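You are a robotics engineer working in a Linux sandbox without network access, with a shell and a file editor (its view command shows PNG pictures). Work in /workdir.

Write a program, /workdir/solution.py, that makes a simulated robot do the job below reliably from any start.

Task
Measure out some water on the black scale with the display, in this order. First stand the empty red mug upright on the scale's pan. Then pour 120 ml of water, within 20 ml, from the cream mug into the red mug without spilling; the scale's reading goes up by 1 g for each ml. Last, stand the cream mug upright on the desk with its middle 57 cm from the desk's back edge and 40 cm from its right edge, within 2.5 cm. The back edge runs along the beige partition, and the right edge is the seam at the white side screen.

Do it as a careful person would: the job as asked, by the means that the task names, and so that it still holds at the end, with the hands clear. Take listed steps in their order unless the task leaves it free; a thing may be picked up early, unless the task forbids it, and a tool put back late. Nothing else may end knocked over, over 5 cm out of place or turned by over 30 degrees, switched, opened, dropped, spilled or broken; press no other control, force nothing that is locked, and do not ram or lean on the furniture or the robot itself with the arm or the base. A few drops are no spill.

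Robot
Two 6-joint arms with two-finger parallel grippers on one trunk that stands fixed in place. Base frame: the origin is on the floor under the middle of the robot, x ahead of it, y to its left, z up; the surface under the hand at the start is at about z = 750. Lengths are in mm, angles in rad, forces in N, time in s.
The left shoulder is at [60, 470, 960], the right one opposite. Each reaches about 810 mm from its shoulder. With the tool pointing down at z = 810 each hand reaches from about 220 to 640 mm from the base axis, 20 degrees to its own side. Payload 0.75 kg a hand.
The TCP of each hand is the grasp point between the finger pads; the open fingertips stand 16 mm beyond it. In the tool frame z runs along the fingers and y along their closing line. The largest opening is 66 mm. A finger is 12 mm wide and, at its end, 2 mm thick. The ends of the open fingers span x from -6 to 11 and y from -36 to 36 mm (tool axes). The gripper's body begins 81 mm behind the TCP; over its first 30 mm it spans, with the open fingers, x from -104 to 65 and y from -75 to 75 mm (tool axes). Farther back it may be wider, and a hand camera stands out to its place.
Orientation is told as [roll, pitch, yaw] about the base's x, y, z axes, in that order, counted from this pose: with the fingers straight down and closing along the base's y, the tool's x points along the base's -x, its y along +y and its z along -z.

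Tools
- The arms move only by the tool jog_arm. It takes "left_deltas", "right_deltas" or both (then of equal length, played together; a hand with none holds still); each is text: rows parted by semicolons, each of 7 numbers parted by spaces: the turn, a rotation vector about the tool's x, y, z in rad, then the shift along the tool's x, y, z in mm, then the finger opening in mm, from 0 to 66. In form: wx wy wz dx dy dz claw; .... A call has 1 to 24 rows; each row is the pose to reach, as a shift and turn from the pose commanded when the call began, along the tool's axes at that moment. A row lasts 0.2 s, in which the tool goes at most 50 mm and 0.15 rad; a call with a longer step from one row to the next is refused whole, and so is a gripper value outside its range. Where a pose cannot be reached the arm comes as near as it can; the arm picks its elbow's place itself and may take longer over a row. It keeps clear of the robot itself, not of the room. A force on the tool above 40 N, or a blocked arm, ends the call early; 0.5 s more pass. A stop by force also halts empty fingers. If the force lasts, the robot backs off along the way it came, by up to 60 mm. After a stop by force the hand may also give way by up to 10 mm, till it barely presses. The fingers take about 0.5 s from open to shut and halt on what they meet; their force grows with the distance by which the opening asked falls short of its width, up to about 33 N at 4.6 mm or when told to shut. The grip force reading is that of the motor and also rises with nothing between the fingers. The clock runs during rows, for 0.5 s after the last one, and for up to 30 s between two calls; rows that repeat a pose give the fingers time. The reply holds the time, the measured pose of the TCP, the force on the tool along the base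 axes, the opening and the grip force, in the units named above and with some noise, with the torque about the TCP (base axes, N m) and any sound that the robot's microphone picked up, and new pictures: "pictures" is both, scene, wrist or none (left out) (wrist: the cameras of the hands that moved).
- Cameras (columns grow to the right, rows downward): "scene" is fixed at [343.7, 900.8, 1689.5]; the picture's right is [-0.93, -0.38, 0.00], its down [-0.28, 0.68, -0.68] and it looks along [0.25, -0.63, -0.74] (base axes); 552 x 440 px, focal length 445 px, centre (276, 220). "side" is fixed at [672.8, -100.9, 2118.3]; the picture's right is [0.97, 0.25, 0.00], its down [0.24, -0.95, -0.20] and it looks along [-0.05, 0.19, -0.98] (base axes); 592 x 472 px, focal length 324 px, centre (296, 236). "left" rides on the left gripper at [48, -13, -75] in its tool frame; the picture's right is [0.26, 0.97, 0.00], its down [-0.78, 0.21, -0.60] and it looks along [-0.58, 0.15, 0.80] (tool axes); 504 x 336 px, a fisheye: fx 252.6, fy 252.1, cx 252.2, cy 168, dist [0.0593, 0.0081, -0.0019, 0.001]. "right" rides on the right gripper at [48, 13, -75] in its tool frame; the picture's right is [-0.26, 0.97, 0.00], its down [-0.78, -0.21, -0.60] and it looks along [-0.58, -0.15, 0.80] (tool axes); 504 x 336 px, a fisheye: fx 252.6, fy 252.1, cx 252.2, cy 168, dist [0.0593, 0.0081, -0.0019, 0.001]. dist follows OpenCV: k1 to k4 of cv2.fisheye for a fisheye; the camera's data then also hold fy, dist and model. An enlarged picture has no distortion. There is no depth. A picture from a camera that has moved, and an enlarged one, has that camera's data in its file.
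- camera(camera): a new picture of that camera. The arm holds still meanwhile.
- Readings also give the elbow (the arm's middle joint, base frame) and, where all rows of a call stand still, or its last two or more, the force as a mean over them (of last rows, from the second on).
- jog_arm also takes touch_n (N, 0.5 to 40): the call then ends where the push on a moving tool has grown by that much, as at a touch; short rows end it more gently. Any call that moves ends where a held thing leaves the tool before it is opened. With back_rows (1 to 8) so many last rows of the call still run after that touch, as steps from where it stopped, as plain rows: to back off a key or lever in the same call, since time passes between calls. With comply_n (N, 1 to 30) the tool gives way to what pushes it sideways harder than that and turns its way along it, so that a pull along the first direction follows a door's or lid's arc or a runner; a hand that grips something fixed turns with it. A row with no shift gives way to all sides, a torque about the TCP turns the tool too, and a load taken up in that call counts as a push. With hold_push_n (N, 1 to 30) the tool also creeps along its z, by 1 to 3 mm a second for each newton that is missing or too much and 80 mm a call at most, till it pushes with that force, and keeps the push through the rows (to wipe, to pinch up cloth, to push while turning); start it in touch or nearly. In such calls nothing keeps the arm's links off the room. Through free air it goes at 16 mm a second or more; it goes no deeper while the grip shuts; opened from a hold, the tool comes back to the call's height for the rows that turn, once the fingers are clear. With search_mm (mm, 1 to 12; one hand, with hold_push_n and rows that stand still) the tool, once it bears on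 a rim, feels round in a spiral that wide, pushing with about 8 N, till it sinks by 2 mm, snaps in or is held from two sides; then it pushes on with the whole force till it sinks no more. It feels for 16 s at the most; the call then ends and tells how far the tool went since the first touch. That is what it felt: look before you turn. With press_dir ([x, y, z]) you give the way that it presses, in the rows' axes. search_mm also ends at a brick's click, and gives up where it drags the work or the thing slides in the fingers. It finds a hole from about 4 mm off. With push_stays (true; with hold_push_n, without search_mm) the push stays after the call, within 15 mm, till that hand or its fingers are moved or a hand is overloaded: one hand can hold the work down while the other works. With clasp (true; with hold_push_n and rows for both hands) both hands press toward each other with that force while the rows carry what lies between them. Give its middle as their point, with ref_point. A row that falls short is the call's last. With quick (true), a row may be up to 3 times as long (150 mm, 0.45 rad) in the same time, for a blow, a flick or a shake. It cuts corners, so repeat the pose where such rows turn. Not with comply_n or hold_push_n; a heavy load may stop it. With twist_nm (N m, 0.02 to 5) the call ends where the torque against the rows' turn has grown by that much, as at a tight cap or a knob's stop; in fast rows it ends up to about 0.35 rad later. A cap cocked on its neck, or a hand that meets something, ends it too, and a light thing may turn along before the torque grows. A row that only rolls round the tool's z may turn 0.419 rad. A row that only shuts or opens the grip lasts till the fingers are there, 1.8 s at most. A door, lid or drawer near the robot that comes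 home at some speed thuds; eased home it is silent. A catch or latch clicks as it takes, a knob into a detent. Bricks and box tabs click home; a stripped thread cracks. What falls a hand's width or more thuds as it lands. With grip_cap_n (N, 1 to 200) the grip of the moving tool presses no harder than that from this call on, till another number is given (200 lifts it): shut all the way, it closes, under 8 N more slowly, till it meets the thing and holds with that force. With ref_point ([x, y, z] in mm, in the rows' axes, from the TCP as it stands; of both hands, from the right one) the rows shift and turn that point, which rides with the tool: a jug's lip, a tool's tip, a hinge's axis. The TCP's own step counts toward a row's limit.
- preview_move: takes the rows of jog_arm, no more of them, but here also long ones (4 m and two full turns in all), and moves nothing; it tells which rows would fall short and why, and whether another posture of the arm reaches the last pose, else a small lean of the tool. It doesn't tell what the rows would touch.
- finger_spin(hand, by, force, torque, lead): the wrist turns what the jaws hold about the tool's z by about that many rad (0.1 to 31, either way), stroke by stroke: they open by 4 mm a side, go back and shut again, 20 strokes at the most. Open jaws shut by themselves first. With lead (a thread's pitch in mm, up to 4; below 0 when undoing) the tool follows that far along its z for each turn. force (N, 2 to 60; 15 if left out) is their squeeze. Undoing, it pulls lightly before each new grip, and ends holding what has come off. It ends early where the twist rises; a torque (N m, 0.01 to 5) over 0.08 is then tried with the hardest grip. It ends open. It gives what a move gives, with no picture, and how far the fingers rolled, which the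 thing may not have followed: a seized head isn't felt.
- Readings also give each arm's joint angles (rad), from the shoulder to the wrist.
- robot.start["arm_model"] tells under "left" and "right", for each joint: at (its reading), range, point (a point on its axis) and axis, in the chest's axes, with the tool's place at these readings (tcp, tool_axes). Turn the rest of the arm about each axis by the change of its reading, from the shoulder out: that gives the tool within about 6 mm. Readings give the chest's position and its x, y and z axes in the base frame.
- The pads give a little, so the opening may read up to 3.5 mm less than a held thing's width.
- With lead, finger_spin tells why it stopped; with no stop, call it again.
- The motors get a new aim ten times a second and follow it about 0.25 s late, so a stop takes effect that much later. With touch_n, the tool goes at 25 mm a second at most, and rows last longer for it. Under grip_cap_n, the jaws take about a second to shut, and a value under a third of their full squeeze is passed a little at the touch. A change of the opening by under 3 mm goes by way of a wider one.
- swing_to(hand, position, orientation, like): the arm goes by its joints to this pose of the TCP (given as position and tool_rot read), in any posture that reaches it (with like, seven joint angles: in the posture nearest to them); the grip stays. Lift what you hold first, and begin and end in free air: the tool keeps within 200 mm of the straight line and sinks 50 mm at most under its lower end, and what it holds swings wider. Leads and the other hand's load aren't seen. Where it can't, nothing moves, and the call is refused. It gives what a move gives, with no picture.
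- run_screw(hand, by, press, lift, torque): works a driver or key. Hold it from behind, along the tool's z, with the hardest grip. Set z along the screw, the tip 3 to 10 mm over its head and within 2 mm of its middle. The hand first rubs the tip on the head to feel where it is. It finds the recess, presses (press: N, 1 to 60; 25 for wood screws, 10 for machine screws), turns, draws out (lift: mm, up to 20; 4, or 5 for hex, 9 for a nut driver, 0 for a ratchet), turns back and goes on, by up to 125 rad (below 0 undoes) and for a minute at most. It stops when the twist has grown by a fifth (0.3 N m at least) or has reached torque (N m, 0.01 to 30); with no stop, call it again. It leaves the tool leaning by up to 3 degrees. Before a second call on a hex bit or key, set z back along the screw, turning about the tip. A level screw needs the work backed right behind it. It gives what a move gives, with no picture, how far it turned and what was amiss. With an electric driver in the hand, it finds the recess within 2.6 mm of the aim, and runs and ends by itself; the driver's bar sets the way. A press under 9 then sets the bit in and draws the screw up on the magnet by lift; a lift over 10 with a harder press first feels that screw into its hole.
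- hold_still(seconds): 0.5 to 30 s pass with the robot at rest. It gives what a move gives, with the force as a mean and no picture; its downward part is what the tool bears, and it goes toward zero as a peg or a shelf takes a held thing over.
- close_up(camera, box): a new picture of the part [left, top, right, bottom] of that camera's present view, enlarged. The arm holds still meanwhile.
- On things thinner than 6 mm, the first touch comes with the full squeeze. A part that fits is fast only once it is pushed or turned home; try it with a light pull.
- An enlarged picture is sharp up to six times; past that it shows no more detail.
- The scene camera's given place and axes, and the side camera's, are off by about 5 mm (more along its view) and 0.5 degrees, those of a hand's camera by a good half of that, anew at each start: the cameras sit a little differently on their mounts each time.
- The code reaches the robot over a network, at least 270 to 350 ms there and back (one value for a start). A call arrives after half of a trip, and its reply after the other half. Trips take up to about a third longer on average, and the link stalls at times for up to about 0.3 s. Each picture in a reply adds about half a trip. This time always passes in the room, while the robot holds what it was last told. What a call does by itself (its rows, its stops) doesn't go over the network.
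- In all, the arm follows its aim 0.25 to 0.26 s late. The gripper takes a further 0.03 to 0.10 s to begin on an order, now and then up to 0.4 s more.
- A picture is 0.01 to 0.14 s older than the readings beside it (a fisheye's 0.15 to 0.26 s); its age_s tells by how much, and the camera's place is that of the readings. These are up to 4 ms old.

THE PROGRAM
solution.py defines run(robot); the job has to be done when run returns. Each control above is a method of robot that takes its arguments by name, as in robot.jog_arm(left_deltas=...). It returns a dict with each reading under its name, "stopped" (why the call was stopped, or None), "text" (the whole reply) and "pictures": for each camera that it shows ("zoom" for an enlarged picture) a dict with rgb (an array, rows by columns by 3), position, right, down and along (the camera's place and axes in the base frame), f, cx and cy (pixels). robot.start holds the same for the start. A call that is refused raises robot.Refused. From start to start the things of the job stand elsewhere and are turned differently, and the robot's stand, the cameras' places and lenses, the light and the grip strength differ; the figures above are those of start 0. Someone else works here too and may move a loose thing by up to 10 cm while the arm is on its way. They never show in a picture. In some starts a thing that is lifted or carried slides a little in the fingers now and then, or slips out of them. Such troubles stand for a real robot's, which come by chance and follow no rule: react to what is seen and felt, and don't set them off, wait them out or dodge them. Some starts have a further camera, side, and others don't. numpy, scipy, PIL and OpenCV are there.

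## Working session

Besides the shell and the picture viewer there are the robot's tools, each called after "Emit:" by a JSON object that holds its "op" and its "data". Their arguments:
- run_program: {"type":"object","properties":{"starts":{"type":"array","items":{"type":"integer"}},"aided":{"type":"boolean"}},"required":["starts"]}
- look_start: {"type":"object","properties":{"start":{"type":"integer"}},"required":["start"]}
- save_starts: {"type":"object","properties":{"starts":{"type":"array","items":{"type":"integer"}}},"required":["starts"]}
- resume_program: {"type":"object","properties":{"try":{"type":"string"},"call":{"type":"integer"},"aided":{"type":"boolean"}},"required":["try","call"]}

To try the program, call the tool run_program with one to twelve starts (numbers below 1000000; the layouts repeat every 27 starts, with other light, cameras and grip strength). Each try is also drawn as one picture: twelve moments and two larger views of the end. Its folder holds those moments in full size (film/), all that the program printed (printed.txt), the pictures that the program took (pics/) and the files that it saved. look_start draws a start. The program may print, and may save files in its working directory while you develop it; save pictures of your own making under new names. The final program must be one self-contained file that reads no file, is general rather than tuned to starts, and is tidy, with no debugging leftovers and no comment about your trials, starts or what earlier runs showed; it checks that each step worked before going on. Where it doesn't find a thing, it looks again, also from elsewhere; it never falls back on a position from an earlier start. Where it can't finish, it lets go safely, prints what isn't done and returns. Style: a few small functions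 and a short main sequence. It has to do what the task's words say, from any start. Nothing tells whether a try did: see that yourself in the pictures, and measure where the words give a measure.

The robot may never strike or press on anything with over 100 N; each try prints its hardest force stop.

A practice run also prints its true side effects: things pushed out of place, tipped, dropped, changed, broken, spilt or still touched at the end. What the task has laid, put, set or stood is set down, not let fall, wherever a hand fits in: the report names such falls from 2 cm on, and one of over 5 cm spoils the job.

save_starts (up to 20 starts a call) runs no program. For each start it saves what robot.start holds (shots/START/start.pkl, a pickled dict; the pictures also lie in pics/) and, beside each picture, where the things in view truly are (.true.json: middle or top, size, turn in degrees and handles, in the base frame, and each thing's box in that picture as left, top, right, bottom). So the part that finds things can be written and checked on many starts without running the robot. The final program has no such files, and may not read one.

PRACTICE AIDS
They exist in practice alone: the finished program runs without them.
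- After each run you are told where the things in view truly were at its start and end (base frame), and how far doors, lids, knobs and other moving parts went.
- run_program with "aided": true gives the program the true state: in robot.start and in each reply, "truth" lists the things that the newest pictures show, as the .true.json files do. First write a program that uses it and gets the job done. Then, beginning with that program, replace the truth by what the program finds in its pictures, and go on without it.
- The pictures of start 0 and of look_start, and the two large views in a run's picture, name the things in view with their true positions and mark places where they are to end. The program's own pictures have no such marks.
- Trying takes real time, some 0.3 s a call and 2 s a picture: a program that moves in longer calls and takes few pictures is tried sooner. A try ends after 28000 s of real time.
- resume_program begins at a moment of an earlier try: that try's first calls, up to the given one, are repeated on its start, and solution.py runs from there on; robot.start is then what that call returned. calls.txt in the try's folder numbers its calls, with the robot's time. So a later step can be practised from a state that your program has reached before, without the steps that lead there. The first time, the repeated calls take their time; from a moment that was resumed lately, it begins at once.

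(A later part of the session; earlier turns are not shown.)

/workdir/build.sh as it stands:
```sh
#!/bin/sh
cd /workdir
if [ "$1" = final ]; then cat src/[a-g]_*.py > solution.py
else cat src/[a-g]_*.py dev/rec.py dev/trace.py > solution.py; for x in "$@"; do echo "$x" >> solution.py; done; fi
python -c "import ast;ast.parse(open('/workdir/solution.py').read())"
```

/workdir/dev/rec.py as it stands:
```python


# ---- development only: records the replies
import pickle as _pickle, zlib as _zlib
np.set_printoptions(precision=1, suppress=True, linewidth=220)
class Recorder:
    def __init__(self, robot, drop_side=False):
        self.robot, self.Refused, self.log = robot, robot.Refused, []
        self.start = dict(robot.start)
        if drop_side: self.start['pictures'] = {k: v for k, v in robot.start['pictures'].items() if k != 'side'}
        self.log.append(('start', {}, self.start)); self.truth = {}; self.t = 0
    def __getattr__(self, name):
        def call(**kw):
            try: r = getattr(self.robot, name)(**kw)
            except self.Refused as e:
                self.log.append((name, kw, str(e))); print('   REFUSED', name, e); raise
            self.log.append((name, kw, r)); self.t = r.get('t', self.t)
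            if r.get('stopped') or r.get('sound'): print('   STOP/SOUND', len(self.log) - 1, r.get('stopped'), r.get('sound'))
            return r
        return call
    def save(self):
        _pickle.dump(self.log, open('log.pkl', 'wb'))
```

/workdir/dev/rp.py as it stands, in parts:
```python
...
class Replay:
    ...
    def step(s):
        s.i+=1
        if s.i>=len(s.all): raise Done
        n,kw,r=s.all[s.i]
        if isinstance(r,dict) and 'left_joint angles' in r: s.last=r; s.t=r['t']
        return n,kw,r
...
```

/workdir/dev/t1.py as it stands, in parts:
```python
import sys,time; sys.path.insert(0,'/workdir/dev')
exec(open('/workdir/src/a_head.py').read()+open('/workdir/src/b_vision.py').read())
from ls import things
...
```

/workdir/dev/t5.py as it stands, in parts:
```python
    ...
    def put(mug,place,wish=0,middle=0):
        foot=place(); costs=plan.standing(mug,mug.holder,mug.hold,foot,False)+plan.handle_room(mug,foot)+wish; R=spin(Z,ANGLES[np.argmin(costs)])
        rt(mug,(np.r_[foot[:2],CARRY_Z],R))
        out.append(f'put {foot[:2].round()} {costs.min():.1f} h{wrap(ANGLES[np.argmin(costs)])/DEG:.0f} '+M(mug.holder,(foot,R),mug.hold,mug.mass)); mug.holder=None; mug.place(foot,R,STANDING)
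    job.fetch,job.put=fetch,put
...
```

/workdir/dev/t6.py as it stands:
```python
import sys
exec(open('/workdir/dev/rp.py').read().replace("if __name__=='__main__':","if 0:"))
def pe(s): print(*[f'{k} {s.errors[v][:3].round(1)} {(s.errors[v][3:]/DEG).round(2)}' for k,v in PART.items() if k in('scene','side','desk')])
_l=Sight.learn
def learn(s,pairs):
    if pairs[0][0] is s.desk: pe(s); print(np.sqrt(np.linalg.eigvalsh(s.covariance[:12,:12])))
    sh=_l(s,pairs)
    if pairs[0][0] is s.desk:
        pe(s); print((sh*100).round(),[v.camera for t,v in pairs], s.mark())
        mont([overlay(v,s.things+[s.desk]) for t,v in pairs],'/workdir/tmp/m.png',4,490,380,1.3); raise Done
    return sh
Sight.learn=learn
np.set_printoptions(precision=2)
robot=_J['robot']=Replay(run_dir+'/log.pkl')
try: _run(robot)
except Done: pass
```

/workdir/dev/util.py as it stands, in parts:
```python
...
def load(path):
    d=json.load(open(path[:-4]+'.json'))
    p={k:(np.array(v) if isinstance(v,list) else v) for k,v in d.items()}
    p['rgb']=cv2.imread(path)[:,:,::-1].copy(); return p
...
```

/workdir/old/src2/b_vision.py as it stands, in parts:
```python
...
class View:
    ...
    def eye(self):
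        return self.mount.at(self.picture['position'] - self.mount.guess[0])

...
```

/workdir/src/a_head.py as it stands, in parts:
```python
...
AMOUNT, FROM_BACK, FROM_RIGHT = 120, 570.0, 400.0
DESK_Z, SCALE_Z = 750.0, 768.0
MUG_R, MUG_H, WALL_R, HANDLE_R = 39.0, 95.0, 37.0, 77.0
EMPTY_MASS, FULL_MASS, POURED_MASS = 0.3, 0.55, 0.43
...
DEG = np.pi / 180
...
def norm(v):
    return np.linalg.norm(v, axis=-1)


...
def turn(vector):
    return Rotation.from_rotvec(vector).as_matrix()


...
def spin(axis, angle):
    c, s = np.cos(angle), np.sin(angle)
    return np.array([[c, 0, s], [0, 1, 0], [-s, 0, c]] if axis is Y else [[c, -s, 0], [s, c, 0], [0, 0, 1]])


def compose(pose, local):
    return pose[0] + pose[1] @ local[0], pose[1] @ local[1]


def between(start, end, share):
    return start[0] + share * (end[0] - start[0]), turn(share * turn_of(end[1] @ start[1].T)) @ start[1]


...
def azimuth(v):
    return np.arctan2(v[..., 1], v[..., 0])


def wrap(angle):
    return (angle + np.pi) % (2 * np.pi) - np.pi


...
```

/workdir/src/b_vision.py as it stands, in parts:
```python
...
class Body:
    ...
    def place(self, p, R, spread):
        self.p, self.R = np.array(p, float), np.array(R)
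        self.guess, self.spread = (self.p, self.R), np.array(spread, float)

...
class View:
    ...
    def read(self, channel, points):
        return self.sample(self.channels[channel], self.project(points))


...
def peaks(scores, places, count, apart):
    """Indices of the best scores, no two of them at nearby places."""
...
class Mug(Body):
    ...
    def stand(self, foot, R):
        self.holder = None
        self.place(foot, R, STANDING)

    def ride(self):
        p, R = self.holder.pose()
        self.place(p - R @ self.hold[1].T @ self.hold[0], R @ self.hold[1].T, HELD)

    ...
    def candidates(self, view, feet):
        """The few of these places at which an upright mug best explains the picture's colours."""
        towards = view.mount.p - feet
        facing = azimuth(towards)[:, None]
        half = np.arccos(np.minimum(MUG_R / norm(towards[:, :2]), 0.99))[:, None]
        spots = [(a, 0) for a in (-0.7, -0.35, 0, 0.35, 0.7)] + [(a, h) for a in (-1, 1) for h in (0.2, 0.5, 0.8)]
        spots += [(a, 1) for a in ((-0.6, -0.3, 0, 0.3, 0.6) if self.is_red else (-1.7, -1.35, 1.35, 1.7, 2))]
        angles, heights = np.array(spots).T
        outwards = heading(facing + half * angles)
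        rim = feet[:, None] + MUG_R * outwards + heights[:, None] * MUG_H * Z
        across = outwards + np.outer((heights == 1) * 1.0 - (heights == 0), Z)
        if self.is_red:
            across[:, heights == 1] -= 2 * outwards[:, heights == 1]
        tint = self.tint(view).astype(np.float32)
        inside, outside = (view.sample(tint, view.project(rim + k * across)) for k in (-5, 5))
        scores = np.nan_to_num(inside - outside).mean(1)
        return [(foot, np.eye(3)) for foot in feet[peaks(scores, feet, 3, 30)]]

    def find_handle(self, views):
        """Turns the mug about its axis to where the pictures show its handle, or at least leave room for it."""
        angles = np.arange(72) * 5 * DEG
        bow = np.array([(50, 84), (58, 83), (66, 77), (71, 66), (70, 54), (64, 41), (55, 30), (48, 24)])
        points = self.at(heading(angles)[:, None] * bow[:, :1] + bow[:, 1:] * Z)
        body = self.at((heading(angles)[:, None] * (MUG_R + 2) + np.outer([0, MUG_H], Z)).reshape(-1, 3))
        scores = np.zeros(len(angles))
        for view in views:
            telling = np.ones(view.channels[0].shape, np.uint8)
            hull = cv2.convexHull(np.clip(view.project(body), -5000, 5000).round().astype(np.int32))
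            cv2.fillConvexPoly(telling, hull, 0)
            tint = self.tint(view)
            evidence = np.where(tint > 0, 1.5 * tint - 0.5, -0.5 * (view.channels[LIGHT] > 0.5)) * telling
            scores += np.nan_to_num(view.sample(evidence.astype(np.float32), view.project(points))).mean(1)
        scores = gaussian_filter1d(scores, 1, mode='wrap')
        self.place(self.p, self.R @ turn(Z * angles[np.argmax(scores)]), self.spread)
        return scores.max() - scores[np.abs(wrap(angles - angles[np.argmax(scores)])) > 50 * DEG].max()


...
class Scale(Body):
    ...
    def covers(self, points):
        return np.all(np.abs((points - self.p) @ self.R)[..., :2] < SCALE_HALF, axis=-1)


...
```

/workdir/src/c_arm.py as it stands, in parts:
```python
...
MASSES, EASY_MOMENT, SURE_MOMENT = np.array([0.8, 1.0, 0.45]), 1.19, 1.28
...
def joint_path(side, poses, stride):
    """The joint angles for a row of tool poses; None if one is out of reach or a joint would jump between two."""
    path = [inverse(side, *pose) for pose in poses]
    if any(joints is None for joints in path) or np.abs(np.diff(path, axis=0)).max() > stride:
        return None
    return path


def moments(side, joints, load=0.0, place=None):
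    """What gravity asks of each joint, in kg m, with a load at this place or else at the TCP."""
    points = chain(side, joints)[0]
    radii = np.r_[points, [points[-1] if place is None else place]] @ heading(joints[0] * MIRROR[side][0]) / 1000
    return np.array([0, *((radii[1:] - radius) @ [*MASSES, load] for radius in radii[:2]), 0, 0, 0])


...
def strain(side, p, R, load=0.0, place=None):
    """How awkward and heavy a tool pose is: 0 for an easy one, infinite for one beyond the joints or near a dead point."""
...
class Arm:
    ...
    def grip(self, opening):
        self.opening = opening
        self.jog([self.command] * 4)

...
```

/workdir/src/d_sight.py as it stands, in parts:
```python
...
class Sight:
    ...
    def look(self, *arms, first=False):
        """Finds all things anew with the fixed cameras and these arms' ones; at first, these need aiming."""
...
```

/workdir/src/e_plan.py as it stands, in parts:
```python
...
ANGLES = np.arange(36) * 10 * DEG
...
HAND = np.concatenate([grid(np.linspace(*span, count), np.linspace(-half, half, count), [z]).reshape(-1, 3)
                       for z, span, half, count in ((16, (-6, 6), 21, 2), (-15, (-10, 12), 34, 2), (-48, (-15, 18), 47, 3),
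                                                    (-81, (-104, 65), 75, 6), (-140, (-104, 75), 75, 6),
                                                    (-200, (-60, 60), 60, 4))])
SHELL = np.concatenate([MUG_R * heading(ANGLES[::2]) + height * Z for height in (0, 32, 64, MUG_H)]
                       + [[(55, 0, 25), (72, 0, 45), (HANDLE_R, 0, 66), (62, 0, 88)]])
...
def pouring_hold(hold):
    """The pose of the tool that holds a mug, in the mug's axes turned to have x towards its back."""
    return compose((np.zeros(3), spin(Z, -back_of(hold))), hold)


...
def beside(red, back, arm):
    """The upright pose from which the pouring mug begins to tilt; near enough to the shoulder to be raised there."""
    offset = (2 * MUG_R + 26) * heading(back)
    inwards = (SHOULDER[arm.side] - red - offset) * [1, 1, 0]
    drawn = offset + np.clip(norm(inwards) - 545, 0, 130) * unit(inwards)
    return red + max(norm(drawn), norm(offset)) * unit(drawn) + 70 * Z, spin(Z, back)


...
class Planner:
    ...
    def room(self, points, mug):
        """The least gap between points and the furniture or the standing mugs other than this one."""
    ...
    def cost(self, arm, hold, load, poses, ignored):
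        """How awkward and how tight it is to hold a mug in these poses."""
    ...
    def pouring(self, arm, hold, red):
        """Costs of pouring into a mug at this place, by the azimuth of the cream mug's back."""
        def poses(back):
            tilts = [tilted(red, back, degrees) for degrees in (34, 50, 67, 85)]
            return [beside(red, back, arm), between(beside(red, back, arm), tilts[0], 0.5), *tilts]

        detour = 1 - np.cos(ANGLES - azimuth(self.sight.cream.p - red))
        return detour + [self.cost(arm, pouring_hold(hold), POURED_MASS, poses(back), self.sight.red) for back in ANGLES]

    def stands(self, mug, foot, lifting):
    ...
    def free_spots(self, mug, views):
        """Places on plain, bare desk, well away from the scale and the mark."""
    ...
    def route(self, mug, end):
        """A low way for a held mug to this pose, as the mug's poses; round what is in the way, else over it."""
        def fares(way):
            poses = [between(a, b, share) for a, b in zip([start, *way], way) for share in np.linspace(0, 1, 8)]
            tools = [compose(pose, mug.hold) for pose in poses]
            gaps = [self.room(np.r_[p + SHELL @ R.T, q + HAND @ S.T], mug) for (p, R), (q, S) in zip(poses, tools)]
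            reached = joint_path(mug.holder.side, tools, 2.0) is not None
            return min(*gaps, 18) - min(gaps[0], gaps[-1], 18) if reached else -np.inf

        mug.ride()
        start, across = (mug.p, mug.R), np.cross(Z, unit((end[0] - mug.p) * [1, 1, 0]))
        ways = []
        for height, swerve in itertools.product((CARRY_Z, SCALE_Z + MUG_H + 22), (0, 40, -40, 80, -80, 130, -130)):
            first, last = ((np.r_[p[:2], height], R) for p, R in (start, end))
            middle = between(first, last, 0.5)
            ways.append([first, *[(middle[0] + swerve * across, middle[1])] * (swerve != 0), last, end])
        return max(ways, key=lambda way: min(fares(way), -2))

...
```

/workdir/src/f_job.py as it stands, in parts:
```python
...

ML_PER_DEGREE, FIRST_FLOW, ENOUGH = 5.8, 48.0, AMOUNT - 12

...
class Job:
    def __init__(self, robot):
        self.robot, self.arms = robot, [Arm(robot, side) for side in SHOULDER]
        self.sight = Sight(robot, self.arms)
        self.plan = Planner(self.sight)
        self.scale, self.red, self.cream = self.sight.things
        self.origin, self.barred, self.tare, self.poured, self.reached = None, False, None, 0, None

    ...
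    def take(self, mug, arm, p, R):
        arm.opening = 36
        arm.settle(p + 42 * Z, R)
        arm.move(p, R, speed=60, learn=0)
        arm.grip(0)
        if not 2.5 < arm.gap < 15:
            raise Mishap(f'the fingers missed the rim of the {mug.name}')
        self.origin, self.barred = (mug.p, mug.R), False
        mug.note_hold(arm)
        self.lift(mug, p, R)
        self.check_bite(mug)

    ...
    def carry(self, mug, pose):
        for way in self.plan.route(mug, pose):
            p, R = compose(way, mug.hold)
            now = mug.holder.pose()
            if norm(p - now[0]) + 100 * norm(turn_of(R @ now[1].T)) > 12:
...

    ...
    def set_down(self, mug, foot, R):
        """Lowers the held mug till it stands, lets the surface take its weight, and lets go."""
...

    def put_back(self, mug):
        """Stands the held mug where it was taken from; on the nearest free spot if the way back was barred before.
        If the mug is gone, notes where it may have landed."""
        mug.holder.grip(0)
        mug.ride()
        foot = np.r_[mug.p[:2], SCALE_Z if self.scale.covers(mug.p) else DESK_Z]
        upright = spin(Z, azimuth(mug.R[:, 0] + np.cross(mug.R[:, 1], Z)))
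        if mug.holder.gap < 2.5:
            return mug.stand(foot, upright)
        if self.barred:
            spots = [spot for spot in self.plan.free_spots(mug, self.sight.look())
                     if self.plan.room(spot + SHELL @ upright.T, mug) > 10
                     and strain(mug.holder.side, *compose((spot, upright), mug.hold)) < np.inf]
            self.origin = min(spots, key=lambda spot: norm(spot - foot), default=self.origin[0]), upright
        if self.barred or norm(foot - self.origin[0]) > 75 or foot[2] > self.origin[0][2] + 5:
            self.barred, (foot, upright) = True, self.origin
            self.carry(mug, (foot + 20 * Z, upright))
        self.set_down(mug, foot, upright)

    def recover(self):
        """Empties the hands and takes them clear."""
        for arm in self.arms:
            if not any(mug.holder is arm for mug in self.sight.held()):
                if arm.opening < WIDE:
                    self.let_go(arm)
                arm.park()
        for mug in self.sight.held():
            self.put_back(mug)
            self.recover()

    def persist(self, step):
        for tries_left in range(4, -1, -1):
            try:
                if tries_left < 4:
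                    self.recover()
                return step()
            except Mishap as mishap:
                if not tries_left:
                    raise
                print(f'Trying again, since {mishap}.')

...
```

```bash
cd /workdir; python - <<'E'
def sub(f,a,b):
    s=open(f).read(); assert s.count(a)==1,(f,a,s.count(a)); open(f,'w').write(s.replace(a,b))
v='src/b_vision.py'
sub(v,"return [(foot, np.eye(3)) for foot in feet[peaks(scores, feet, 3, 30)]]","return [(foot, self.R) for foot in feet[peaks(scores, feet, 3, 30)]]")
sub(v,'''"""Turns the mug about its axis to where the pictures show its handle, or at least leave room for it."""''','''"""Turns the mug about its axis to where the pictures show its handle; a hidden one stays where it was."""''')
sub(v,'''        scores = np.zeros(len(angles))
        for view in views:
            telling''','''        scores = 0.15 * np.exp(-(wrap(angles) / 0.3) ** 2)
        for view in views:
            telling''')
sub(v,'''        scores = gaussian_filter1d(scores, 1, mode='wrap')
        self.place(self.p, self.R @ turn(Z * angles[np.argmax(scores)]), self.spread)
        return scores.max() - scores[np.abs(wrap(angles - angles[np.argmax(scores)])) > 50 * DEG].max()
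''','''        self.place(self.p, self.R @ spin(Z, angles[np.argmax(gaussian_filter1d(scores, 1, mode='wrap'))]), self.spread)
''')
p='src/e_plan.py'
sub(p,'''        detour = 1 - np.cos(ANGLES - azimuth(self.sight.cream.p - red))
        return detour + [self.cost(arm, pouring_hold(hold), POURED_MASS, poses(back), self.sight.red) for back in ANGLES]
''','''        def detour(back):
            way = np.linspace(self.sight.cream.p, beside(red, back, arm)[0], 12) - red
            return 1 - np.cos(back - azimuth(way[0])) + 3 * (norm(way[1:, :2]).min() < 2 * MUG_R)

        return np.array([self.cost(arm, pouring_hold(hold), POURED_MASS, poses(back), self.sight.red) + detour(back)
                         for back in ANGLES])
''')
sub(p,'''        """A low way for a held mug to this pose, as the mug's poses; round what is in the way, else over it."""
        def fares(way):
            poses = [between(a, b, share) for a, b in zip([start, *way], way) for share in np.linspace(0, 1, 8)]
            tools = [compose(pose, mug.hold) for pose in poses]
            gaps = [self.room(np.r_[p + SHELL @ R.T, q + HAND @ S.T], mug) for (p, R), (q, S) in zip(poses, tools)]
            reached = joint_path(mug.holder.side, tools, 2.0) is not None
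            return min(*gaps, 18) - min(gaps[0], gaps[-1], 18) if reached else -np.inf
''','''        """A low way for a held mug to this pose, as the mug's poses; round what is in the way, else over it."""
        def fares(way):
            """How much worse the way gets than its ends: in room, in the elbow's stretch and in the shoulder's load."""
            poses = [between(a, b, share) for a, b in zip([start, *way], way) for share in np.linspace(0, 1, 8)]
            tools = [compose(pose, mug.hold) for pose in poses]
            path = joint_path(mug.holder.side, tools, 2.0)
            if path is None:
                return -np.inf
            gaps = [self.room(np.r_[p + SHELL @ R.T, q + HAND @ S.T], mug) for (p, R), (q, S) in zip(poses, tools)]
            loads = [moments(mug.holder.side, joints, mug.mass)[1] for joints in path]
            margins = np.c_[gaps, np.array(path)[:, 2], np.negative(loads)].clip(max=[18, 0.95, -SURE_MOMENT])
            return (margins.min(0) - margins[[0, -1]].min(0)) @ [1, 50, 50]
''')
j='src/f_job.py'
sub(j,"self.origin, self.barred, self.tare, self.poured, self.reached = None, False, None, 0, None","self.origin, self.setbacks, self.tare, self.poured, self.reached = None, 0, None, 0, None")
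sub(j,"self.origin, self.barred = (mug.p, mug.R), False","self.origin, self.setbacks = (mug.p, mug.R), 0")
s=open(j).read(); a=s.index("    def put_back(self, mug):"); b=s.index("    def recover(self):")
s=s[:a]+'''    def refuge(self, mug, below, upright):
        """A place for a held mug whose way back is barred: the nearest free spot, and at last the one right below."""
        spots = list(self.plan.free_spots(mug, self.sight.look()))
        if self.setbacks > 3 and not self.scale.covers(below + SHELL).any():
            spots.append(below)
        spots = [spot for spot in spots if self.plan.room(spot + SHELL @ upright.T, mug) > 10 and (
            spot is below or strain(mug.holder.side, *compose((spot, upright), mug.hold)) < np.inf)]
        return min(spots, key=lambda spot: norm(spot - below), default=self.origin[0])

    def put_back(self, mug):
        """Stands the held mug about where it was taken from. If it is gone, notes where it may have landed."""
        mug.holder.grip(0)
        mug.ride()
        foot = np.r_[mug.p[:2], SCALE_Z if self.scale.covers(mug.p) else DESK_Z]
        upright = spin(Z, azimuth(mug.R[:, 0] + np.cross(mug.R[:, 1], Z)))
        if mug.holder.gap < 2.5:
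            return mug.stand(foot, upright)
        self.setbacks += 1
        if self.setbacks > 1:
            self.origin = self.refuge(mug, foot, upright), upright
        if self.setbacks > 1 or norm(foot - self.origin[0]) > 75 or foot[2] > self.origin[0][2] + 5:
            foot, upright = self.origin
            self.carry(mug, (foot + 20 * Z, upright))
        self.set_down(mug, foot, upright)

'''+s[b:]
open(j,'w').write(s)
sub(j,'''        for tries_left in range(4, -1, -1):
            try:
                if tries_left < 4:
                    self.recover()
                return step()
            except Mishap as mishap:
                if not tries_left:
                    raise
''','''        for attempt in range(1, TRIES + 1):
            try:
                if attempt > 1:
                    self.recover()
                return step()
            except Mishap as mishap:
                if attempt == TRIES:
                    raise
''')
sub(j,"ML_PER_DEGREE, FIRST_FLOW, ENOUGH = 5.8, 48.0, AMOUNT - 12","ML_PER_DEGREE, FIRST_FLOW, ENOUGH, TRIES = 5.8, 48.0, AMOUNT - 12, 8")
E
grep -n "find_handle" src/* dev/*.py | head; cd dev; for r in 029_start15 029_start17 030_start14 031_start78; do timeout 250 python rp.py $r >/dev/null 2>&1; python - <<'E'
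import re
out=[]
for l in open('/workdir/tmp/trace.txt'):
    if ' look ' not in l: continue
    for part in l.split('|')[2:4]:
        m=re.search(r' h(-?\d+)',part)
        if m and 'hold' not in part: out.append(f"{l[1:4].strip()}:{part.split()[0][0]}{m.group(1)}")
print(*out)
E
done
```

```text
src/b_vision.py:248:    def find_handle(self, views):
src/d_sight.py:153:                mug.find_handle(self.seen[mug])
dev/t1.py:36:            m=th.find_handle([v]) if th.name!='scale' else 0
6:r1 6:c-10 11:r1 11:c-0 17:r1 17:c-0 23:r-4 23:c-0 29:r1 29:c-0 34:r-4 34:c-0 41:r1 41:c0 44:r1 44:c0 50:r-2 50:c0 57:r-2 57:c0 65:c0 70:c0 80:r-5 80:c0 82:r-5 82:c0 89:r-5 89:c0 97:r-5 106:r-5 120:r-150 127:r-150 140:r-150 147:r-150 163:r-5 173:r-5 173:c1
6:r0 6:c0 11:r0 11:c-0 17:r0 17:c-0 23:r-5 23:c-0 29:r-5 29:c-0 34:r0 34:c0 41:r0 41:c0 44:r-5 44:c0 50:r0 50:c0 58:c0 63:c0 73:r-1 73:c0 75:r-6 75:c0 82:r-6 82:c0 90:r-1 98:r-1 112:r-141 119:r-1 132:r-1 139:r-1 154:r-6 164:r-1 164:c-2
6:r-1 6:c-5 11:r-1 11:c0 17:r-1 17:c0 23:r-1 23:c0 29:r-1 29:c0 34:r-1 34:c0 41:r-1 41:c0 44:r-1 44:c0 50:r2 50:c0 57:r2 57:c0 65:c0 70:c0 80:r0 80:c0 82:r5 82:c0 89:r0 89:c-0 97:r0 106:r0 120:r0 127:r0 134:r0 149:r0 159:r0 159:c0
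6:r3 6:c-0 11:r-2 11:c-0 17:r-2 17:c-0 23:r-2 23:c-0 29:r3 29:c-0 34:r3 34:c-0 41:r3 41:c-0 44:r-2 44:c-0 50:r3 50:c-0 58:c-0 63:c-0 73:r8 73:c-0 75:r8 75:c-0 82:r3 82:c-5 90:r3
```

```bash
cd /workdir; grep -n "setbacks\|TRIES\|def refuge\|def detour\|margins = np.c_\|0.15 \* np.exp" src/*; ./build.sh; cd dev; (python t5.py $(seq 0 13) > /tmp/new_a.txt 2>&1 &  python t5.py $(seq 14 26) > /tmp/new_b.txt 2>&1; wait); f(){ cat $1 $2 | sed -E 's/ M[0-9.]+\/e[0-9.]+//g; s/ γ-?[0-9]+//g; s/ out [0-9.]+//; s/ [0-9]+s$//'; }; diff <(f /tmp/base_a.txt /tmp/base_b.txt) <(f /tmp/new_a.txt /tmp/new_b.txt) && echo same plans
```

```text
src/b_vision.py:254:        scores = 0.15 * np.exp(-(wrap(angles) / 0.3) ** 2)
src/e_plan.py:118:        def detour(back):
src/e_plan.py:166:            margins = np.c_[gaps, np.array(path)[:, 2], np.negative(loads)].clip(max=[18, 0.95, -SURE_MOMENT])
src/f_job.py:5:ML_PER_DEGREE, FIRST_FLOW, ENOUGH, TRIES = 5.8, 48.0, AMOUNT - 12, 8
src/f_job.py:41:        self.origin, self.setbacks, self.tare, self.poured, self.reached = None, 0, None, 0, None
src/f_job.py:135:        self.origin, self.setbacks = (mug.p, mug.R), 0
src/f_job.py:203:    def refuge(self, mug, below, upright):
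src/f_job.py:206:        if self.setbacks > 3 and not self.scale.covers(below + SHELL).any():
src/f_job.py:220:        self.setbacks += 1
src/f_job.py:221:        if self.setbacks > 1:
src/f_job.py:223:        if self.setbacks > 1 or norm(foot - self.origin[0]) > 75 or foot[2] > self.origin[0][2] + 5:
src/f_job.py:240:        for attempt in range(1, TRIES + 1):
src/f_job.py:246:                if attempt == TRIES:
same plans
```

```bash
cd /workdir/dev; sed -e "s/mug.holder=None; mug.place(foot,R,STANDING)/mug.holder=None; mug.place(foot,spin(Z,float(__import__('os').environ['H'])*DEG) if mug is job.red else R,STANDING)/" t5.py > /tmp/t6.py; cp /tmp/t6.py t6.py; for h in -117 -90 -60; do echo H=$h; H=$h python t6.py 24 4 12 5 1 0 | sed -E 's/ M[0-9.]+\/e[0-9.]+//g; s/ γ-?[0-9]+//g; s/ out [0-9.]+//; s/ [0-9]+s$//; s/^([0-9]+) R[^|]*\|[^|]*\|[^|]*/\1 /'; done
```

```text
H=-117
24 | C 0.2+1.8 l lean15 s1 | pour 1.8 g10 | ~HIGH e1.09 M1.25 g22~ | ~sw e1.04 M1.26 g22~ | put [330. 150.] 0.0 h-70
4 | C 3.0+5.0 l lean38 s1 | pour 5.0 g40 | ~HIGH e1.04 M1.34 g22~ | ~HIGH e1.41 M1.11 g22~ | put [430. 150.] 0.2 h-30
12 | C 5.6+5.0 l lean38 s1 | pour 5.0 g40 | ~HIGH e0.92 M1.38 g22~ | ~HIGH e1.40 M1.12 g22~ | put [430. 150.] 0.2 h-50
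5 | C 0.0+1.7 l lean0 s-1 | pour 1.7 g-40 | ~ e1.36 M1.17 g26~ | ~ e1.39 M1.06 g26~ | put [330. 150.] 0.0 h-60
1 | C 0.9+2.5 r lean30 s1 | ~ e1.27 M1.30 g90~ | put [375. -35.] 0.1 h-60 | RELAYED | C 2.5+8.0 l lean45 s1 | pour 3.2 g30 | ~HIGH e1.31 M1.24 g9~ | ~HIGH e0.77 M1.36 g20~ | put [481. -56.] 3.7 h-70
0 | C 3.0+2.5 r lean38 s1 | ~ e1.24 M1.33 g119~ | put [424.  14.] 0.3 h-100 | RELAYED | C 2.6+10.4 l lean45 s1 | pour 6.7 g30 | ~HIGH e1.16 M1.31 g17~ | ~HIGH e0.80 M1.35 g20~ | put [551.  14.] 2.8 h-40
H=-90
24 | C 0.2+1.8 l lean15 s1 | pour 1.8 g10 | ~HIGH e1.09 M1.25 g22~ | ~sw e1.01 M1.27 g22~ | put [330. 150.] 0.0 h-80
4 | C 3.0+5.0 l lean38 s1 | pour 5.0 g40 | ~HIGH e1.04 M1.34 g22~ | ~HIGH e1.41 M1.11 g22~ | put [430. 150.] 0.2 h-30
12 | C 5.6+5.0 l lean38 s1 | pour 5.0 g40 | ~HIGH e0.92 M1.38 g22~ | ~HIGH e1.40 M1.12 g22~ | put [430. 150.] 0.2 h-50
5 | C 0.8+1.8 l lean0 s1 | pour 1.8 g10 | ~sw e1.17 M1.24 g19~ | ~sw e1.31 M1.13 g22~ | put [330. 150.] 0.0 h-50
1 | C 0.9+2.5 r lean30 s1 | ~ e1.27 M1.30 g90~ | put [375. -35.] 0.1 h-60 | RELAYED | C 2.5+7.7 l lean45 s1 | pour 3.2 g30 | ~HIGH e1.31 M1.24 g9~ | ~HIGH e0.77 M1.36 g20~ | put [481. -56.] 3.4 h-70
0 | C 3.0+2.5 r lean38 s1 | ~ e1.24 M1.33 g119~ | put [424.  14.] 0.3 h-100 | RELAYED | C 2.6+10.4 l lean45 s1 | pour 6.7 g30 | ~HIGH e1.16 M1.31 g17~ | ~HIGH e0.80 M1.35 g20~ | put [551.  14.] 2.8 h-40
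H=-60
24 | C 0.2+1.4 l lean15 s-1 | pour 1.6 g-130 | ~ e1.39 M1.20 g26~ | ~ e1.85 M0.90 g26~ | put [330. 150.] 0.0 h-50
4 | C 1.9+2.2 l lean30 s-1 | pour 2.1 g-130 | ~ e1.15 M1.34 g26~ | ~ e1.63 M1.05 g26~ | put [430. 150.] 0.1 h-30
12 | C 4.6+2.2 l lean38 s-1 | pour 2.3 g-130 | ~ e1.11 M1.38 g26~ | ~ e1.63 M1.06 g26~ | put [430. 150.] 0.1 h-20
5 | C 0.0+1.9 l lean15 s-1 | pour 1.8 g-130 | ~ e1.55 M1.12 g26~ | ~ e1.85 M0.90 g26~ | put [330. 150.] 0.0 h-50
1 | C 0.9+2.5 r lean30 s1 | ~ e1.27 M1.30 g104~ | put [375. -35.] 0.1 h-60 | RELAYED | C 2.5+8.0 l lean45 s1 | pour 3.5 g30 | ~HIGH e1.31 M1.24 g9~ | ~HIGH e0.77 M1.36 g20~ | put [481. -56.] 3.4 h-70
0 | C 3.0+2.5 r lean38 s1 | ~ e1.24 M1.33 g119~ | put [424.  14.] 0.3 h-100 | RELAYED | C 2.6+10.7 l lean45 s1 | pour 7.0 g30 | ~HIGH e1.16 M1.31 g17~ | ~HIGH e0.80 M1.35 g20~ | put [551.  14.] 2.8 h-40
```

```bash
cd /workdir; cp -r src old/src9; awk 'length>120{print FILENAME":"FNR": "length}' src/*.py; python -m pyflakes --version 2>/dev/null; ./build.sh final; python - <<'E'
import ast,re
s=open('/workdir/solution.py').read(); t=ast.parse(s)
names=set()
for n in ast.walk(t):
    if isinstance(n,(ast.FunctionDef,ast.ClassDef)): names.add(n.name)
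    elif isinstance(n,ast.Name) and isinstance(n.ctx,ast.Store) and n.id.isupper(): names.add(n.id)
    elif isinstance(n,(ast.Import,ast.ImportFrom)): names|={a.asname or a.name for a in n.names}
print([n for n in names if len(re.findall(r'\b'+re.escape(n)+r'\b',s))<2])
E
./build.sh; cat src/b_vision.py | sed -n '1,164p;264,402p'
```

```text
src/b_vision.py:324: 125
src/b_vision.py:331: 126
src/c_arm.py:10: 121
src/c_arm.py:19: 128
src/c_arm.py:35: 122
src/c_arm.py:37: 121
src/c_arm.py:66: 123
src/c_arm.py:97: 123
src/d_sight.py:23: 126
src/d_sight.py:52: 135
src/e_plan.py:11: 123
src/e_plan.py:24: 121
src/e_plan.py:29: 122
src/e_plan.py:140: 123
src/f_job.py:141: 121
[]

# ---------------------------------------------------------------- fitting models to pictures

LIGHT, YELLOW, RED = range(3)
STEP, RIDGE = 1, 2


class Body:
    """A pose that pictures may correct; spread tells how far off it may be (three shifts, three turns)."""

    def __init__(self, p, R, spread):
        self.place(p, R, spread)

    def place(self, p, R, spread):
        self.p, self.R = np.array(p, float), np.array(R)
        self.guess, self.spread = (self.p, self.R), np.array(spread, float)

    def drift(self):
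        return np.r_[self.p - self.guess[0], turn_of(self.R @ self.guess[1].T)]

    def at(self, local):
        return self.p + np.asarray(local) @ self.R.T


class View:
    """A picture as light, yellowness and redness. Its mount is the camera's true place and its turn from its data."""

    def __init__(self, picture, white, mount):
        self.picture, self.mount = picture, mount
        r, g, b = cv2.split(picture['rgb'].astype(np.float32) / np.float32(white))
        self.channels = [cv2.GaussianBlur(c, (0, 0), 0.7) for c in ((r + g + b) / 3, g - b, r - g)]

    def project(self, points):
        pic = self.picture
        q = (points - self.mount.p) @ self.mount.R @ np.array([pic['right'], pic['down'], pic['along']]).T
        if pic.get('model') == 'fisheye':
            off = np.hypot(q[..., 0], q[..., 1]) + 1e-9
            angle = np.minimum(np.arctan2(off, q[..., 2]), 1.5)
            scale = angle * np.polyval([*pic['dist'][::-1], 1], angle ** 2) / off
        else:
            scale = 1 / np.maximum(q[..., 2], 1e-3)
        return q[..., :2] * scale[..., None] * [pic['f'], pic.get('fy', pic['f'])] + [pic['cx'], pic['cy']]

    def sample(self, image, pixels):
        """Values of an image at these pixels; nan outside it."""
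        flat = np.clip(pixels, -9, 9999).reshape(-1, pixels.shape[-2], 2).astype(np.float32)
        parts = [cv2.remap(image, flat[i:i + 30000], None, cv2.INTER_LINEAR, borderValue=np.nan)
                 for i in range(0, len(flat), 30000)]
        return np.concatenate(parts).reshape(pixels.shape[:-1])

    def read(self, channel, points):
        return self.sample(self.channels[channel], self.project(points))


def white_of(picture):
    """The colour of the plain bright surfaces in a whole picture."""
    pixels = picture['rgb'].reshape(-1, 3)[::7].astype(float)
    return np.median(pixels[pixels.min(1) >= np.percentile(pixels.min(1), 70)], axis=0)


def find_edge(view, points, tangents, inner, channel, kind, least, reach):
    """Looks across a model curve for its step or ridge; gives the curve's normals, the hits and which are good."""
    pixels = view.project(points)
    along = unit(view.project(points + tangents) - pixels)
    normals = along[:, ::-1] * [1, -1]
    normals *= np.sign(np.sum(normals * (pixels - view.project(inner)), -1, keepdims=True))
    per_mm = view.picture['f'] / norm(points - view.mount.p).mean()
    reach = max(reach * per_mm, 2.5)
    width = max(1.0, reach / 12, (0.4 if kind == STEP else 1.0) * per_mm)
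    count = int(2 * reach / width) + 8
    offsets = np.arange(-count, count + 1) * width / 2
    profile = view.sample(view.channels[abs(channel)], pixels[:, None] + offsets[:, None] * normals[:, None])
    response = -gaussian_filter1d(profile, 2, order=kind, truncate=3) * (5 if kind == STEP else 12) * np.sign(least)
    response = np.nan_to_num(response)
    favoured = np.minimum(response, 6 * abs(least)) + 0.1 * response
    best = np.argmax((favoured * np.exp(-(offsets / reach) ** 2))[:, 7:-7], axis=1) + 7
    rows = np.arange(len(points))
    for _ in range(3):
        best = np.clip(best + np.sign(response[rows, best + 1] - response[rows, best - 1]).astype(int)
                       * (np.maximum(response[rows, best + 1], response[rows, best - 1]) > response[rows, best]),
                       1, 2 * count - 1)
    before, peak, after = (response[rows, best + k] for k in (-1, 0, 1))
    shift = offsets[best] + np.clip((before - after) / (before + after - 2 * peak - 1e-9), -1, 1) * width / 4
    good = (peak > abs(least)) & (before > 0) & (after > 0)
    return normals, pixels + shift[:, None] * normals, good, per_mm


def spreads(bodies):
    return np.diag(np.concatenate([body.spread for body in bodies]) ** 2)


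def adjust(pairs, bodies, covariance=None):
    """Moves the bodies, things or camera mounts, till the outline of each pair's thing lies on its view's edges.

    Gives the share of each outline that found its edge, and the bodies' covariance after the fit.
    """
    slot = {body: slice(6 * i, 6 * i + 6) for i, body in enumerate(bodies)}
    stiffness = np.linalg.inv(spreads(bodies) if covariance is None else covariance)
    for reach in (14, 10, 7, 5, 3.5, 2.5, 2.5):
        rows, misses, noises, owners = [], [], [], []
        totals = np.zeros(len(pairs))
        for i, (thing, view) in enumerate(pairs):
            for points, tangents, inner, *look in thing.curves(view.mount.p):
                normals, hits, good, per_mm = find_edge(view, points, tangents, inner, *look, reach)
                totals[i] += len(points)
                points, normals, hits = points[good], normals[good], hits[good]
                pixels = view.project(points)
                slope = np.stack([np.sum((view.project(points + e) - pixels) * normals, -1) for e in (X, Y, Z)], -1)
                row = np.zeros((len(points), len(stiffness)))
                for body, sign in ((thing, 1), (view.mount, -1)):
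                    if body in slot:
                        row[:, slot[body]] = sign * np.c_[slope, np.cross(points - body.p, slope)]
                rows.append(row / per_mm)
                misses.append(np.sum((hits - pixels) * normals, -1) / per_mm)
                noises.append(np.full(len(points), 0.6 + 0.5 / per_mm))
                owners.append(np.full(len(points), i))
        rows, misses, noises, owners = map(np.concatenate, (rows, misses, noises, owners))
        pull = stiffness @ np.concatenate([body.drift() for body in bodies])
        change = np.zeros(len(stiffness))
        for slack in (1.0, 0.6, 0.4, 0.25, 0.25):
            rest = misses - rows @ change
            weights = 1 / (1 + (rest / (slack * reach + noises / 2)) ** 2) ** 2 / (2.5 * noises) ** 2
            information = (rows.T * weights) @ rows + stiffness
            change = np.linalg.solve(information, (rows.T * weights) @ misses - pull)
        for body in bodies:
            body.p, body.R = body.p + change[slot[body]][:3], turn(change[slot[body]][3:]) @ body.R
    close = np.abs(misses - rows @ change) < noises
    return np.bincount(owners[close], minlength=len(pairs)) / totals, np.linalg.inv(information)


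def fitted(thing, p, R, view):
    """A copy of a thing, fitted to one picture from this pose on, with the share of its outline that was found."""
    trial = copy.copy(thing)
    trial.place(p, R, thing.spread)
    trial.share = adjust([(trial, view)], [trial])[0][0]
    return trial


def aim(view, things, widest):
    """Turns a camera, whose data may be far off, to where the things' outlines show the most contrast."""
    turns = turn(grid(*[np.linspace(-widest, widest, 15)] * 3).reshape(-1, 3))
    eye, scores = view.mount.p, 0
    for thing in things:
        for points, tangents, inner, channel, kind, least in thing.curves(eye):
            if kind == STEP:
                rays = unit(points - eye)[::2]
                across = unit(np.cross(points - eye, tangents))[::2]
                across *= 0.115 * widest * np.sign(np.sum(across * (points - inner)[::2], -1, keepdims=True))
                inside, outside = (view.read(channel, eye + 300 * (rays + k * across) @ turns) for k in (-1, 1))
                scores = scores + np.nan_to_num(np.clip((inside - outside) / (2 * least), -1, 1)).sum(1)
    scores = scores - 6 * norm(turn_of(turns)) / widest
    view.mount.R = turns[np.argmax(scores)] @ view.mount.R


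def peaks(scores, places, count, apart):
    """Indices of the best scores, no two of them at nearby places."""
    scores, found = scores.copy(), []
    for _ in range(count):
        found.append(int(np.argmax(scores)))
        scores[norm(places - places[found[-1]]) < apart] = -np.inf
    return found


# ---------------------------------------------------------------- the things

def rectangle(half, margin, count):
    """Points on a rectangle's sides, short of its corners, with their tangents and outward directions."""
    spread = np.linspace(-1, 1, count)[:, None]
    sides = [(sign * half[i] * out + spread * (half[1 - i] - margin) * along, along, sign * out)
             for i, (out, along) in enumerate(((X, Y), (Y, X))) for sign in (-1, 1)]
    return [np.concatenate([np.broadcast_to(side[k], (count, 3)) for side in sides]) for k in range(3)]


GLYPHS = """
....+++.... ....+++.... ...++++.... ...++++.... ......+++.. ..+++++++.. ....+++.... .+++++++++. ...++++.... ...++++....
..+#####+.. ...+###+... ..+#####+.. .++#####+.. .....+###+. .########+. ..++####+.. +#########. .++#####+.. ..+#####+..
.+###+###+. .+#####+... .+#######+. .+#######+. ....+####+. .###++++++. ..#######+. +#########. .+##++###+. .+###+###+.
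.+##...##+. .+#++##+... .##+...###. +##+..+##+. ....+####.. .##+....... .+##+..##+. ......+##+. +##+...###. +##+..+##+.
.##+...+##. .++.+##+... .+++...+##. .++....##+. ...+#++##.. .##+....... .##+....... ......+##.. +##+...###. +##+...+##.
+##+...+##. ....+##+... .......###. ......+##+. ..+##++##.. .##+++++... +##+.++.... .....+##+.. .##+..+##+. +##+...+##+
+##+...+##+ ....+##+... ......+##+. ....++##+.. ..+#+.+##.. .########.. +##++###+.. .....+#+... .+###+##+.. +##+...+##+
+##+...+##+ ....+##+... .....+##+.. ...+###+... .+#+..+##.. +###++###+. +####+###+. ....+##+... ..+#####+.. .###+++###+
+##+...+##+ ....+##+... ...++##+... ....++###+. +##+..+##.. .+++...###. +##+...+##. ....+#+.... .+##+.+##+. .+########+
.##+...+##. ....+##+... ..+###+.... .......###. +##++++##++ .......+##+ +##+...+##+ ...+##+.... +##+...+##. ...+++++##+
.##+...+##. ....+##+... ..###+..... .++....+##. +########## .......+##+ .##+...+##+ ...+##..... +##+...+##+ .......+##.
.+##...##+. ....+##+... .+##+...... +##+...+##. ++++++###++ +##+...+##. .+##...+##. ...##+..... +##+...+##+ .+#+..+##+.
.+###+###+. .++++##+++. +####+++++. .###+++##+. ......+##.. .###+++##+. .+##+++##+. ...##+..... .###+++##+. .+##++###+.
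..+#####+.. .#########+ +#########+ .+######+.. ......+##.. .+######+.. ..+#####+.. ..+##+..... .+######+.. ..######+..
....+++.... .+++++++++. .+++++++++. ...+++++... .......++.. ...+++++... ....++++... ...+++..... ...+++++... ...++++....
""".split()


def glyph(digit, blur):
    """How a digit of the display looks, at two pixels a millimetre."""
    light = np.float32([[-'.+#'.index(spot) for spot in line] for line in GLYPHS[digit::10]])
    return cv2.GaussianBlur(cv2.resize(np.pad(light, 2), None, fx=2, fy=2), (0, 0), blur)[4:-4, 4:-4]


class Scale(Body):
    """Its place is the middle of its top; its x runs from the display towards the pan."""
    name = 'scale'

    def __init__(self):
        super().__init__(Z * SCALE_Z, np.eye(3), LYING)

    def curves(self, eye):
        points, tangents, outwards = rectangle(SCALE_HALF, 22, 16)
        points = points - 3.0 * Z * (np.sum((eye - self.at(points)) @ self.R * outwards, -1) > 0)[:, None]
        pane, pane_tangents, _ = rectangle(DISPLAY_HALF, 3, 8)
        return [(self.at(points), tangents @ self.R.T, self.p, LIGHT, STEP, -0.12),
                (self.at(pane + DISPLAY_AT), pane_tangents @ self.R.T, self.at(DISPLAY_AT), LIGHT, STEP, 0.15)]

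    def candidates(self, view, places):
        """The few places and turns at which a dark slab with a pale green display best explains the picture."""
        light, _, red = view.channels
        green = (np.clip(-red / 0.08, 0, 1) * np.clip((light - 0.5) / 0.2, 0, 1)).astype(np.float32)
        around = 10 * heading(np.arange(6) * 60 * DEG)
        scores = np.nan_to_num(view.sample(green, view.project(places[:, None] + around))).mean(1)
        displays = places[peaks(scores, places, 40, 12)]
        turns = turn(np.arange(72)[:, None] * 5 * DEG * Z)
        rim, _, outwards = rectangle(SCALE_HALF, 22, 5)
        pane, _, pane_outwards = rectangle(DISPLAY_HALF, 5, 3)
        pale = np.r_[rim + 8 * outwards - DISPLAY_AT, pane - 4 * pane_outwards]
        dark = np.r_[rim - 6 * outwards - DISPLAY_AT, pane + 5 * pane_outwards]
        pale, dark = (view.read(LIGHT, displays[:, None, None] + spots @ turns.transpose(0, 2, 1)) for spots in (pale, dark))
        scores = np.nan_to_num(np.clip(pale - dark, -0.4, 0.4)).mean(-1)
        best = peaks(scores.max(1), displays, 3, 30)
        return [(displays[i] - turns[scores[i].argmax()] @ DISPLAY_AT, turns[scores[i].argmax()]) for i in best]

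    def display(self, view):
        """The three digits that a picture shows, and how well the worst of them matches."""
        face = view.read(LIGHT, self.at(DISPLAY_AT + grid(np.arange(13.5, -9, -0.5), np.arange(29, -12, -0.5), [0])[:, :, 0]))
        face = np.nan_to_num(face)
        scores = np.array([[[cv2.matchTemplate(face[:, left:left + 36], glyph(digit, blur), cv2.TM_CCOEFF_NORMED)
                             for digit in range(10)] for left in (0, 22, 44)] for blur in (0.5, 1.5, 2.5)])
        scores = maximum_filter(scores, (1, 1, 1, 3, 3)).transpose(0, 3, 4, 1, 2).reshape(-1, 3, 10)
        best = scores[np.argmax(scores.max(2).sum(1))]
        return int(best.argmax(1) @ [100, 10, 1]), best.max(1).min()

    def covers(self, points):
        return np.all(np.abs((points - self.p) @ self.R)[..., :2] < SCALE_HALF, axis=-1)


class Desk(Body):
    """Its place is its back right corner; its x runs towards the back and its y to the left."""
    name = 'desk'

    def __init__(self):
        super().__init__(Z * DESK_Z, np.eye(3), EXACT)

    def curves(self, eye):
        back = [np.outer(np.linspace(y, y + 180, 10), Y) for y in range(100, 900, 200)]
        seam = np.outer(np.linspace(-SCREEN_LENGTH - 15, -SCREEN_LENGTH - 215, 30), X)
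        return [(self.at(seam), self.R[:, 0], self.at(seam + 20 * Y), LIGHT, RIDGE, -0.02)] + [
            (self.at(part), self.R[:, 1], self.at(part - 20 * X), YELLOW, STEP, -0.06) for part in back]

    @staticmethod
    def colours(view, points):
        """How beige, and how plainly pale, a picture is at these points."""
        beige = np.clip(np.minimum(view.read(RED, points) / 0.06, view.read(YELLOW, points) / 0.1), 0, 1)
        return np.nan_to_num(beige), (beige < 0.4) & (view.read(LIGHT, points) > 0.45)

    def find_back(self, views, scale):
        """Puts the back edge where grey turns to beige along a line; gives how clearly it does."""
        turns = turn((azimuth(scale.R[:, 0]) + np.arange(-40, 41) * DEG)[:, None] * Z)
        spots = grid(np.arange(150, 900, 4), np.arange(-450, 451, 30), [DESK_Z - SCALE_Z])[:, :, 0]
        points = scale.p + np.einsum('aij,bcj->abci', turns, spots)
        scores = 0
        for view in views:
            beige, pale = self.colours(view, points)
            scores = scores + (beige[:, 6:] * beige[:, 4:-2] * pale[:, :-6] * pale[:, 1:-5]).sum(-1)
        angle, step = np.unravel_index(np.argmax(gaussian_filter1d(scores, 1)), scores.shape)
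        self.place(points[angle, step + 3, 15], turns[angle], EXACT)
        return scores.max()

    def find_screen(self, views):
        """Slides the corner along the back edge to where the screen cuts off the partition; gives how clearly."""
        offsets = np.arange(-1200, -100, 5)
        points = self.at(grid([0], offsets, np.arange(30, 131, 10))[0])
        scores = 0
        for view in views:
            beige, pale = (uniform_filter1d(part * 1.0, 8, axis=0) for part in self.colours(view, points))
            from_left, from_right = ((np.roll(beige, -k, 0) * np.roll(pale, k, 0)).mean(1) for k in (4, -4))
            scores = scores + np.where((view.mount.p - self.p) @ self.R[:, 1] > offsets, from_left, from_right)
        best = np.argmax(scores[8:-8]) + 8
        self.place(self.at(offsets[best] * Y), self.R, EXACT)
        return scores[best]

    def find_seam(self, views):
        """Slides the corner onto the thin dark line before the screen; gives how far that stands out."""
        offsets = np.arange(-90, 90, 1.0)
        points = self.at(grid(np.arange(-SCREEN_LENGTH - 215, -SCREEN_LENGTH - 15, 5), offsets, [0])[:, :, 0])
        offsets, scores = offsets[6:-6], 0
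        for view in views:
            light = view.read(LIGHT, points)
            sides = np.minimum(light[:, :-12], light[:, 12:])
            dark = np.clip(np.nan_to_num(sides - light[:, 6:-6]) * (sides > 0.5) / 0.05, 0, 1)
            scores = scores + gaussian_filter1d(dark.sum(0), 2)
        best = np.argmax(scores)
        self.place(self.at(offsets[best] * Y), self.R, EXACT)
        return scores[best] / (2 + scores[np.abs(offsets - offsets[best]) > 20].max())
```

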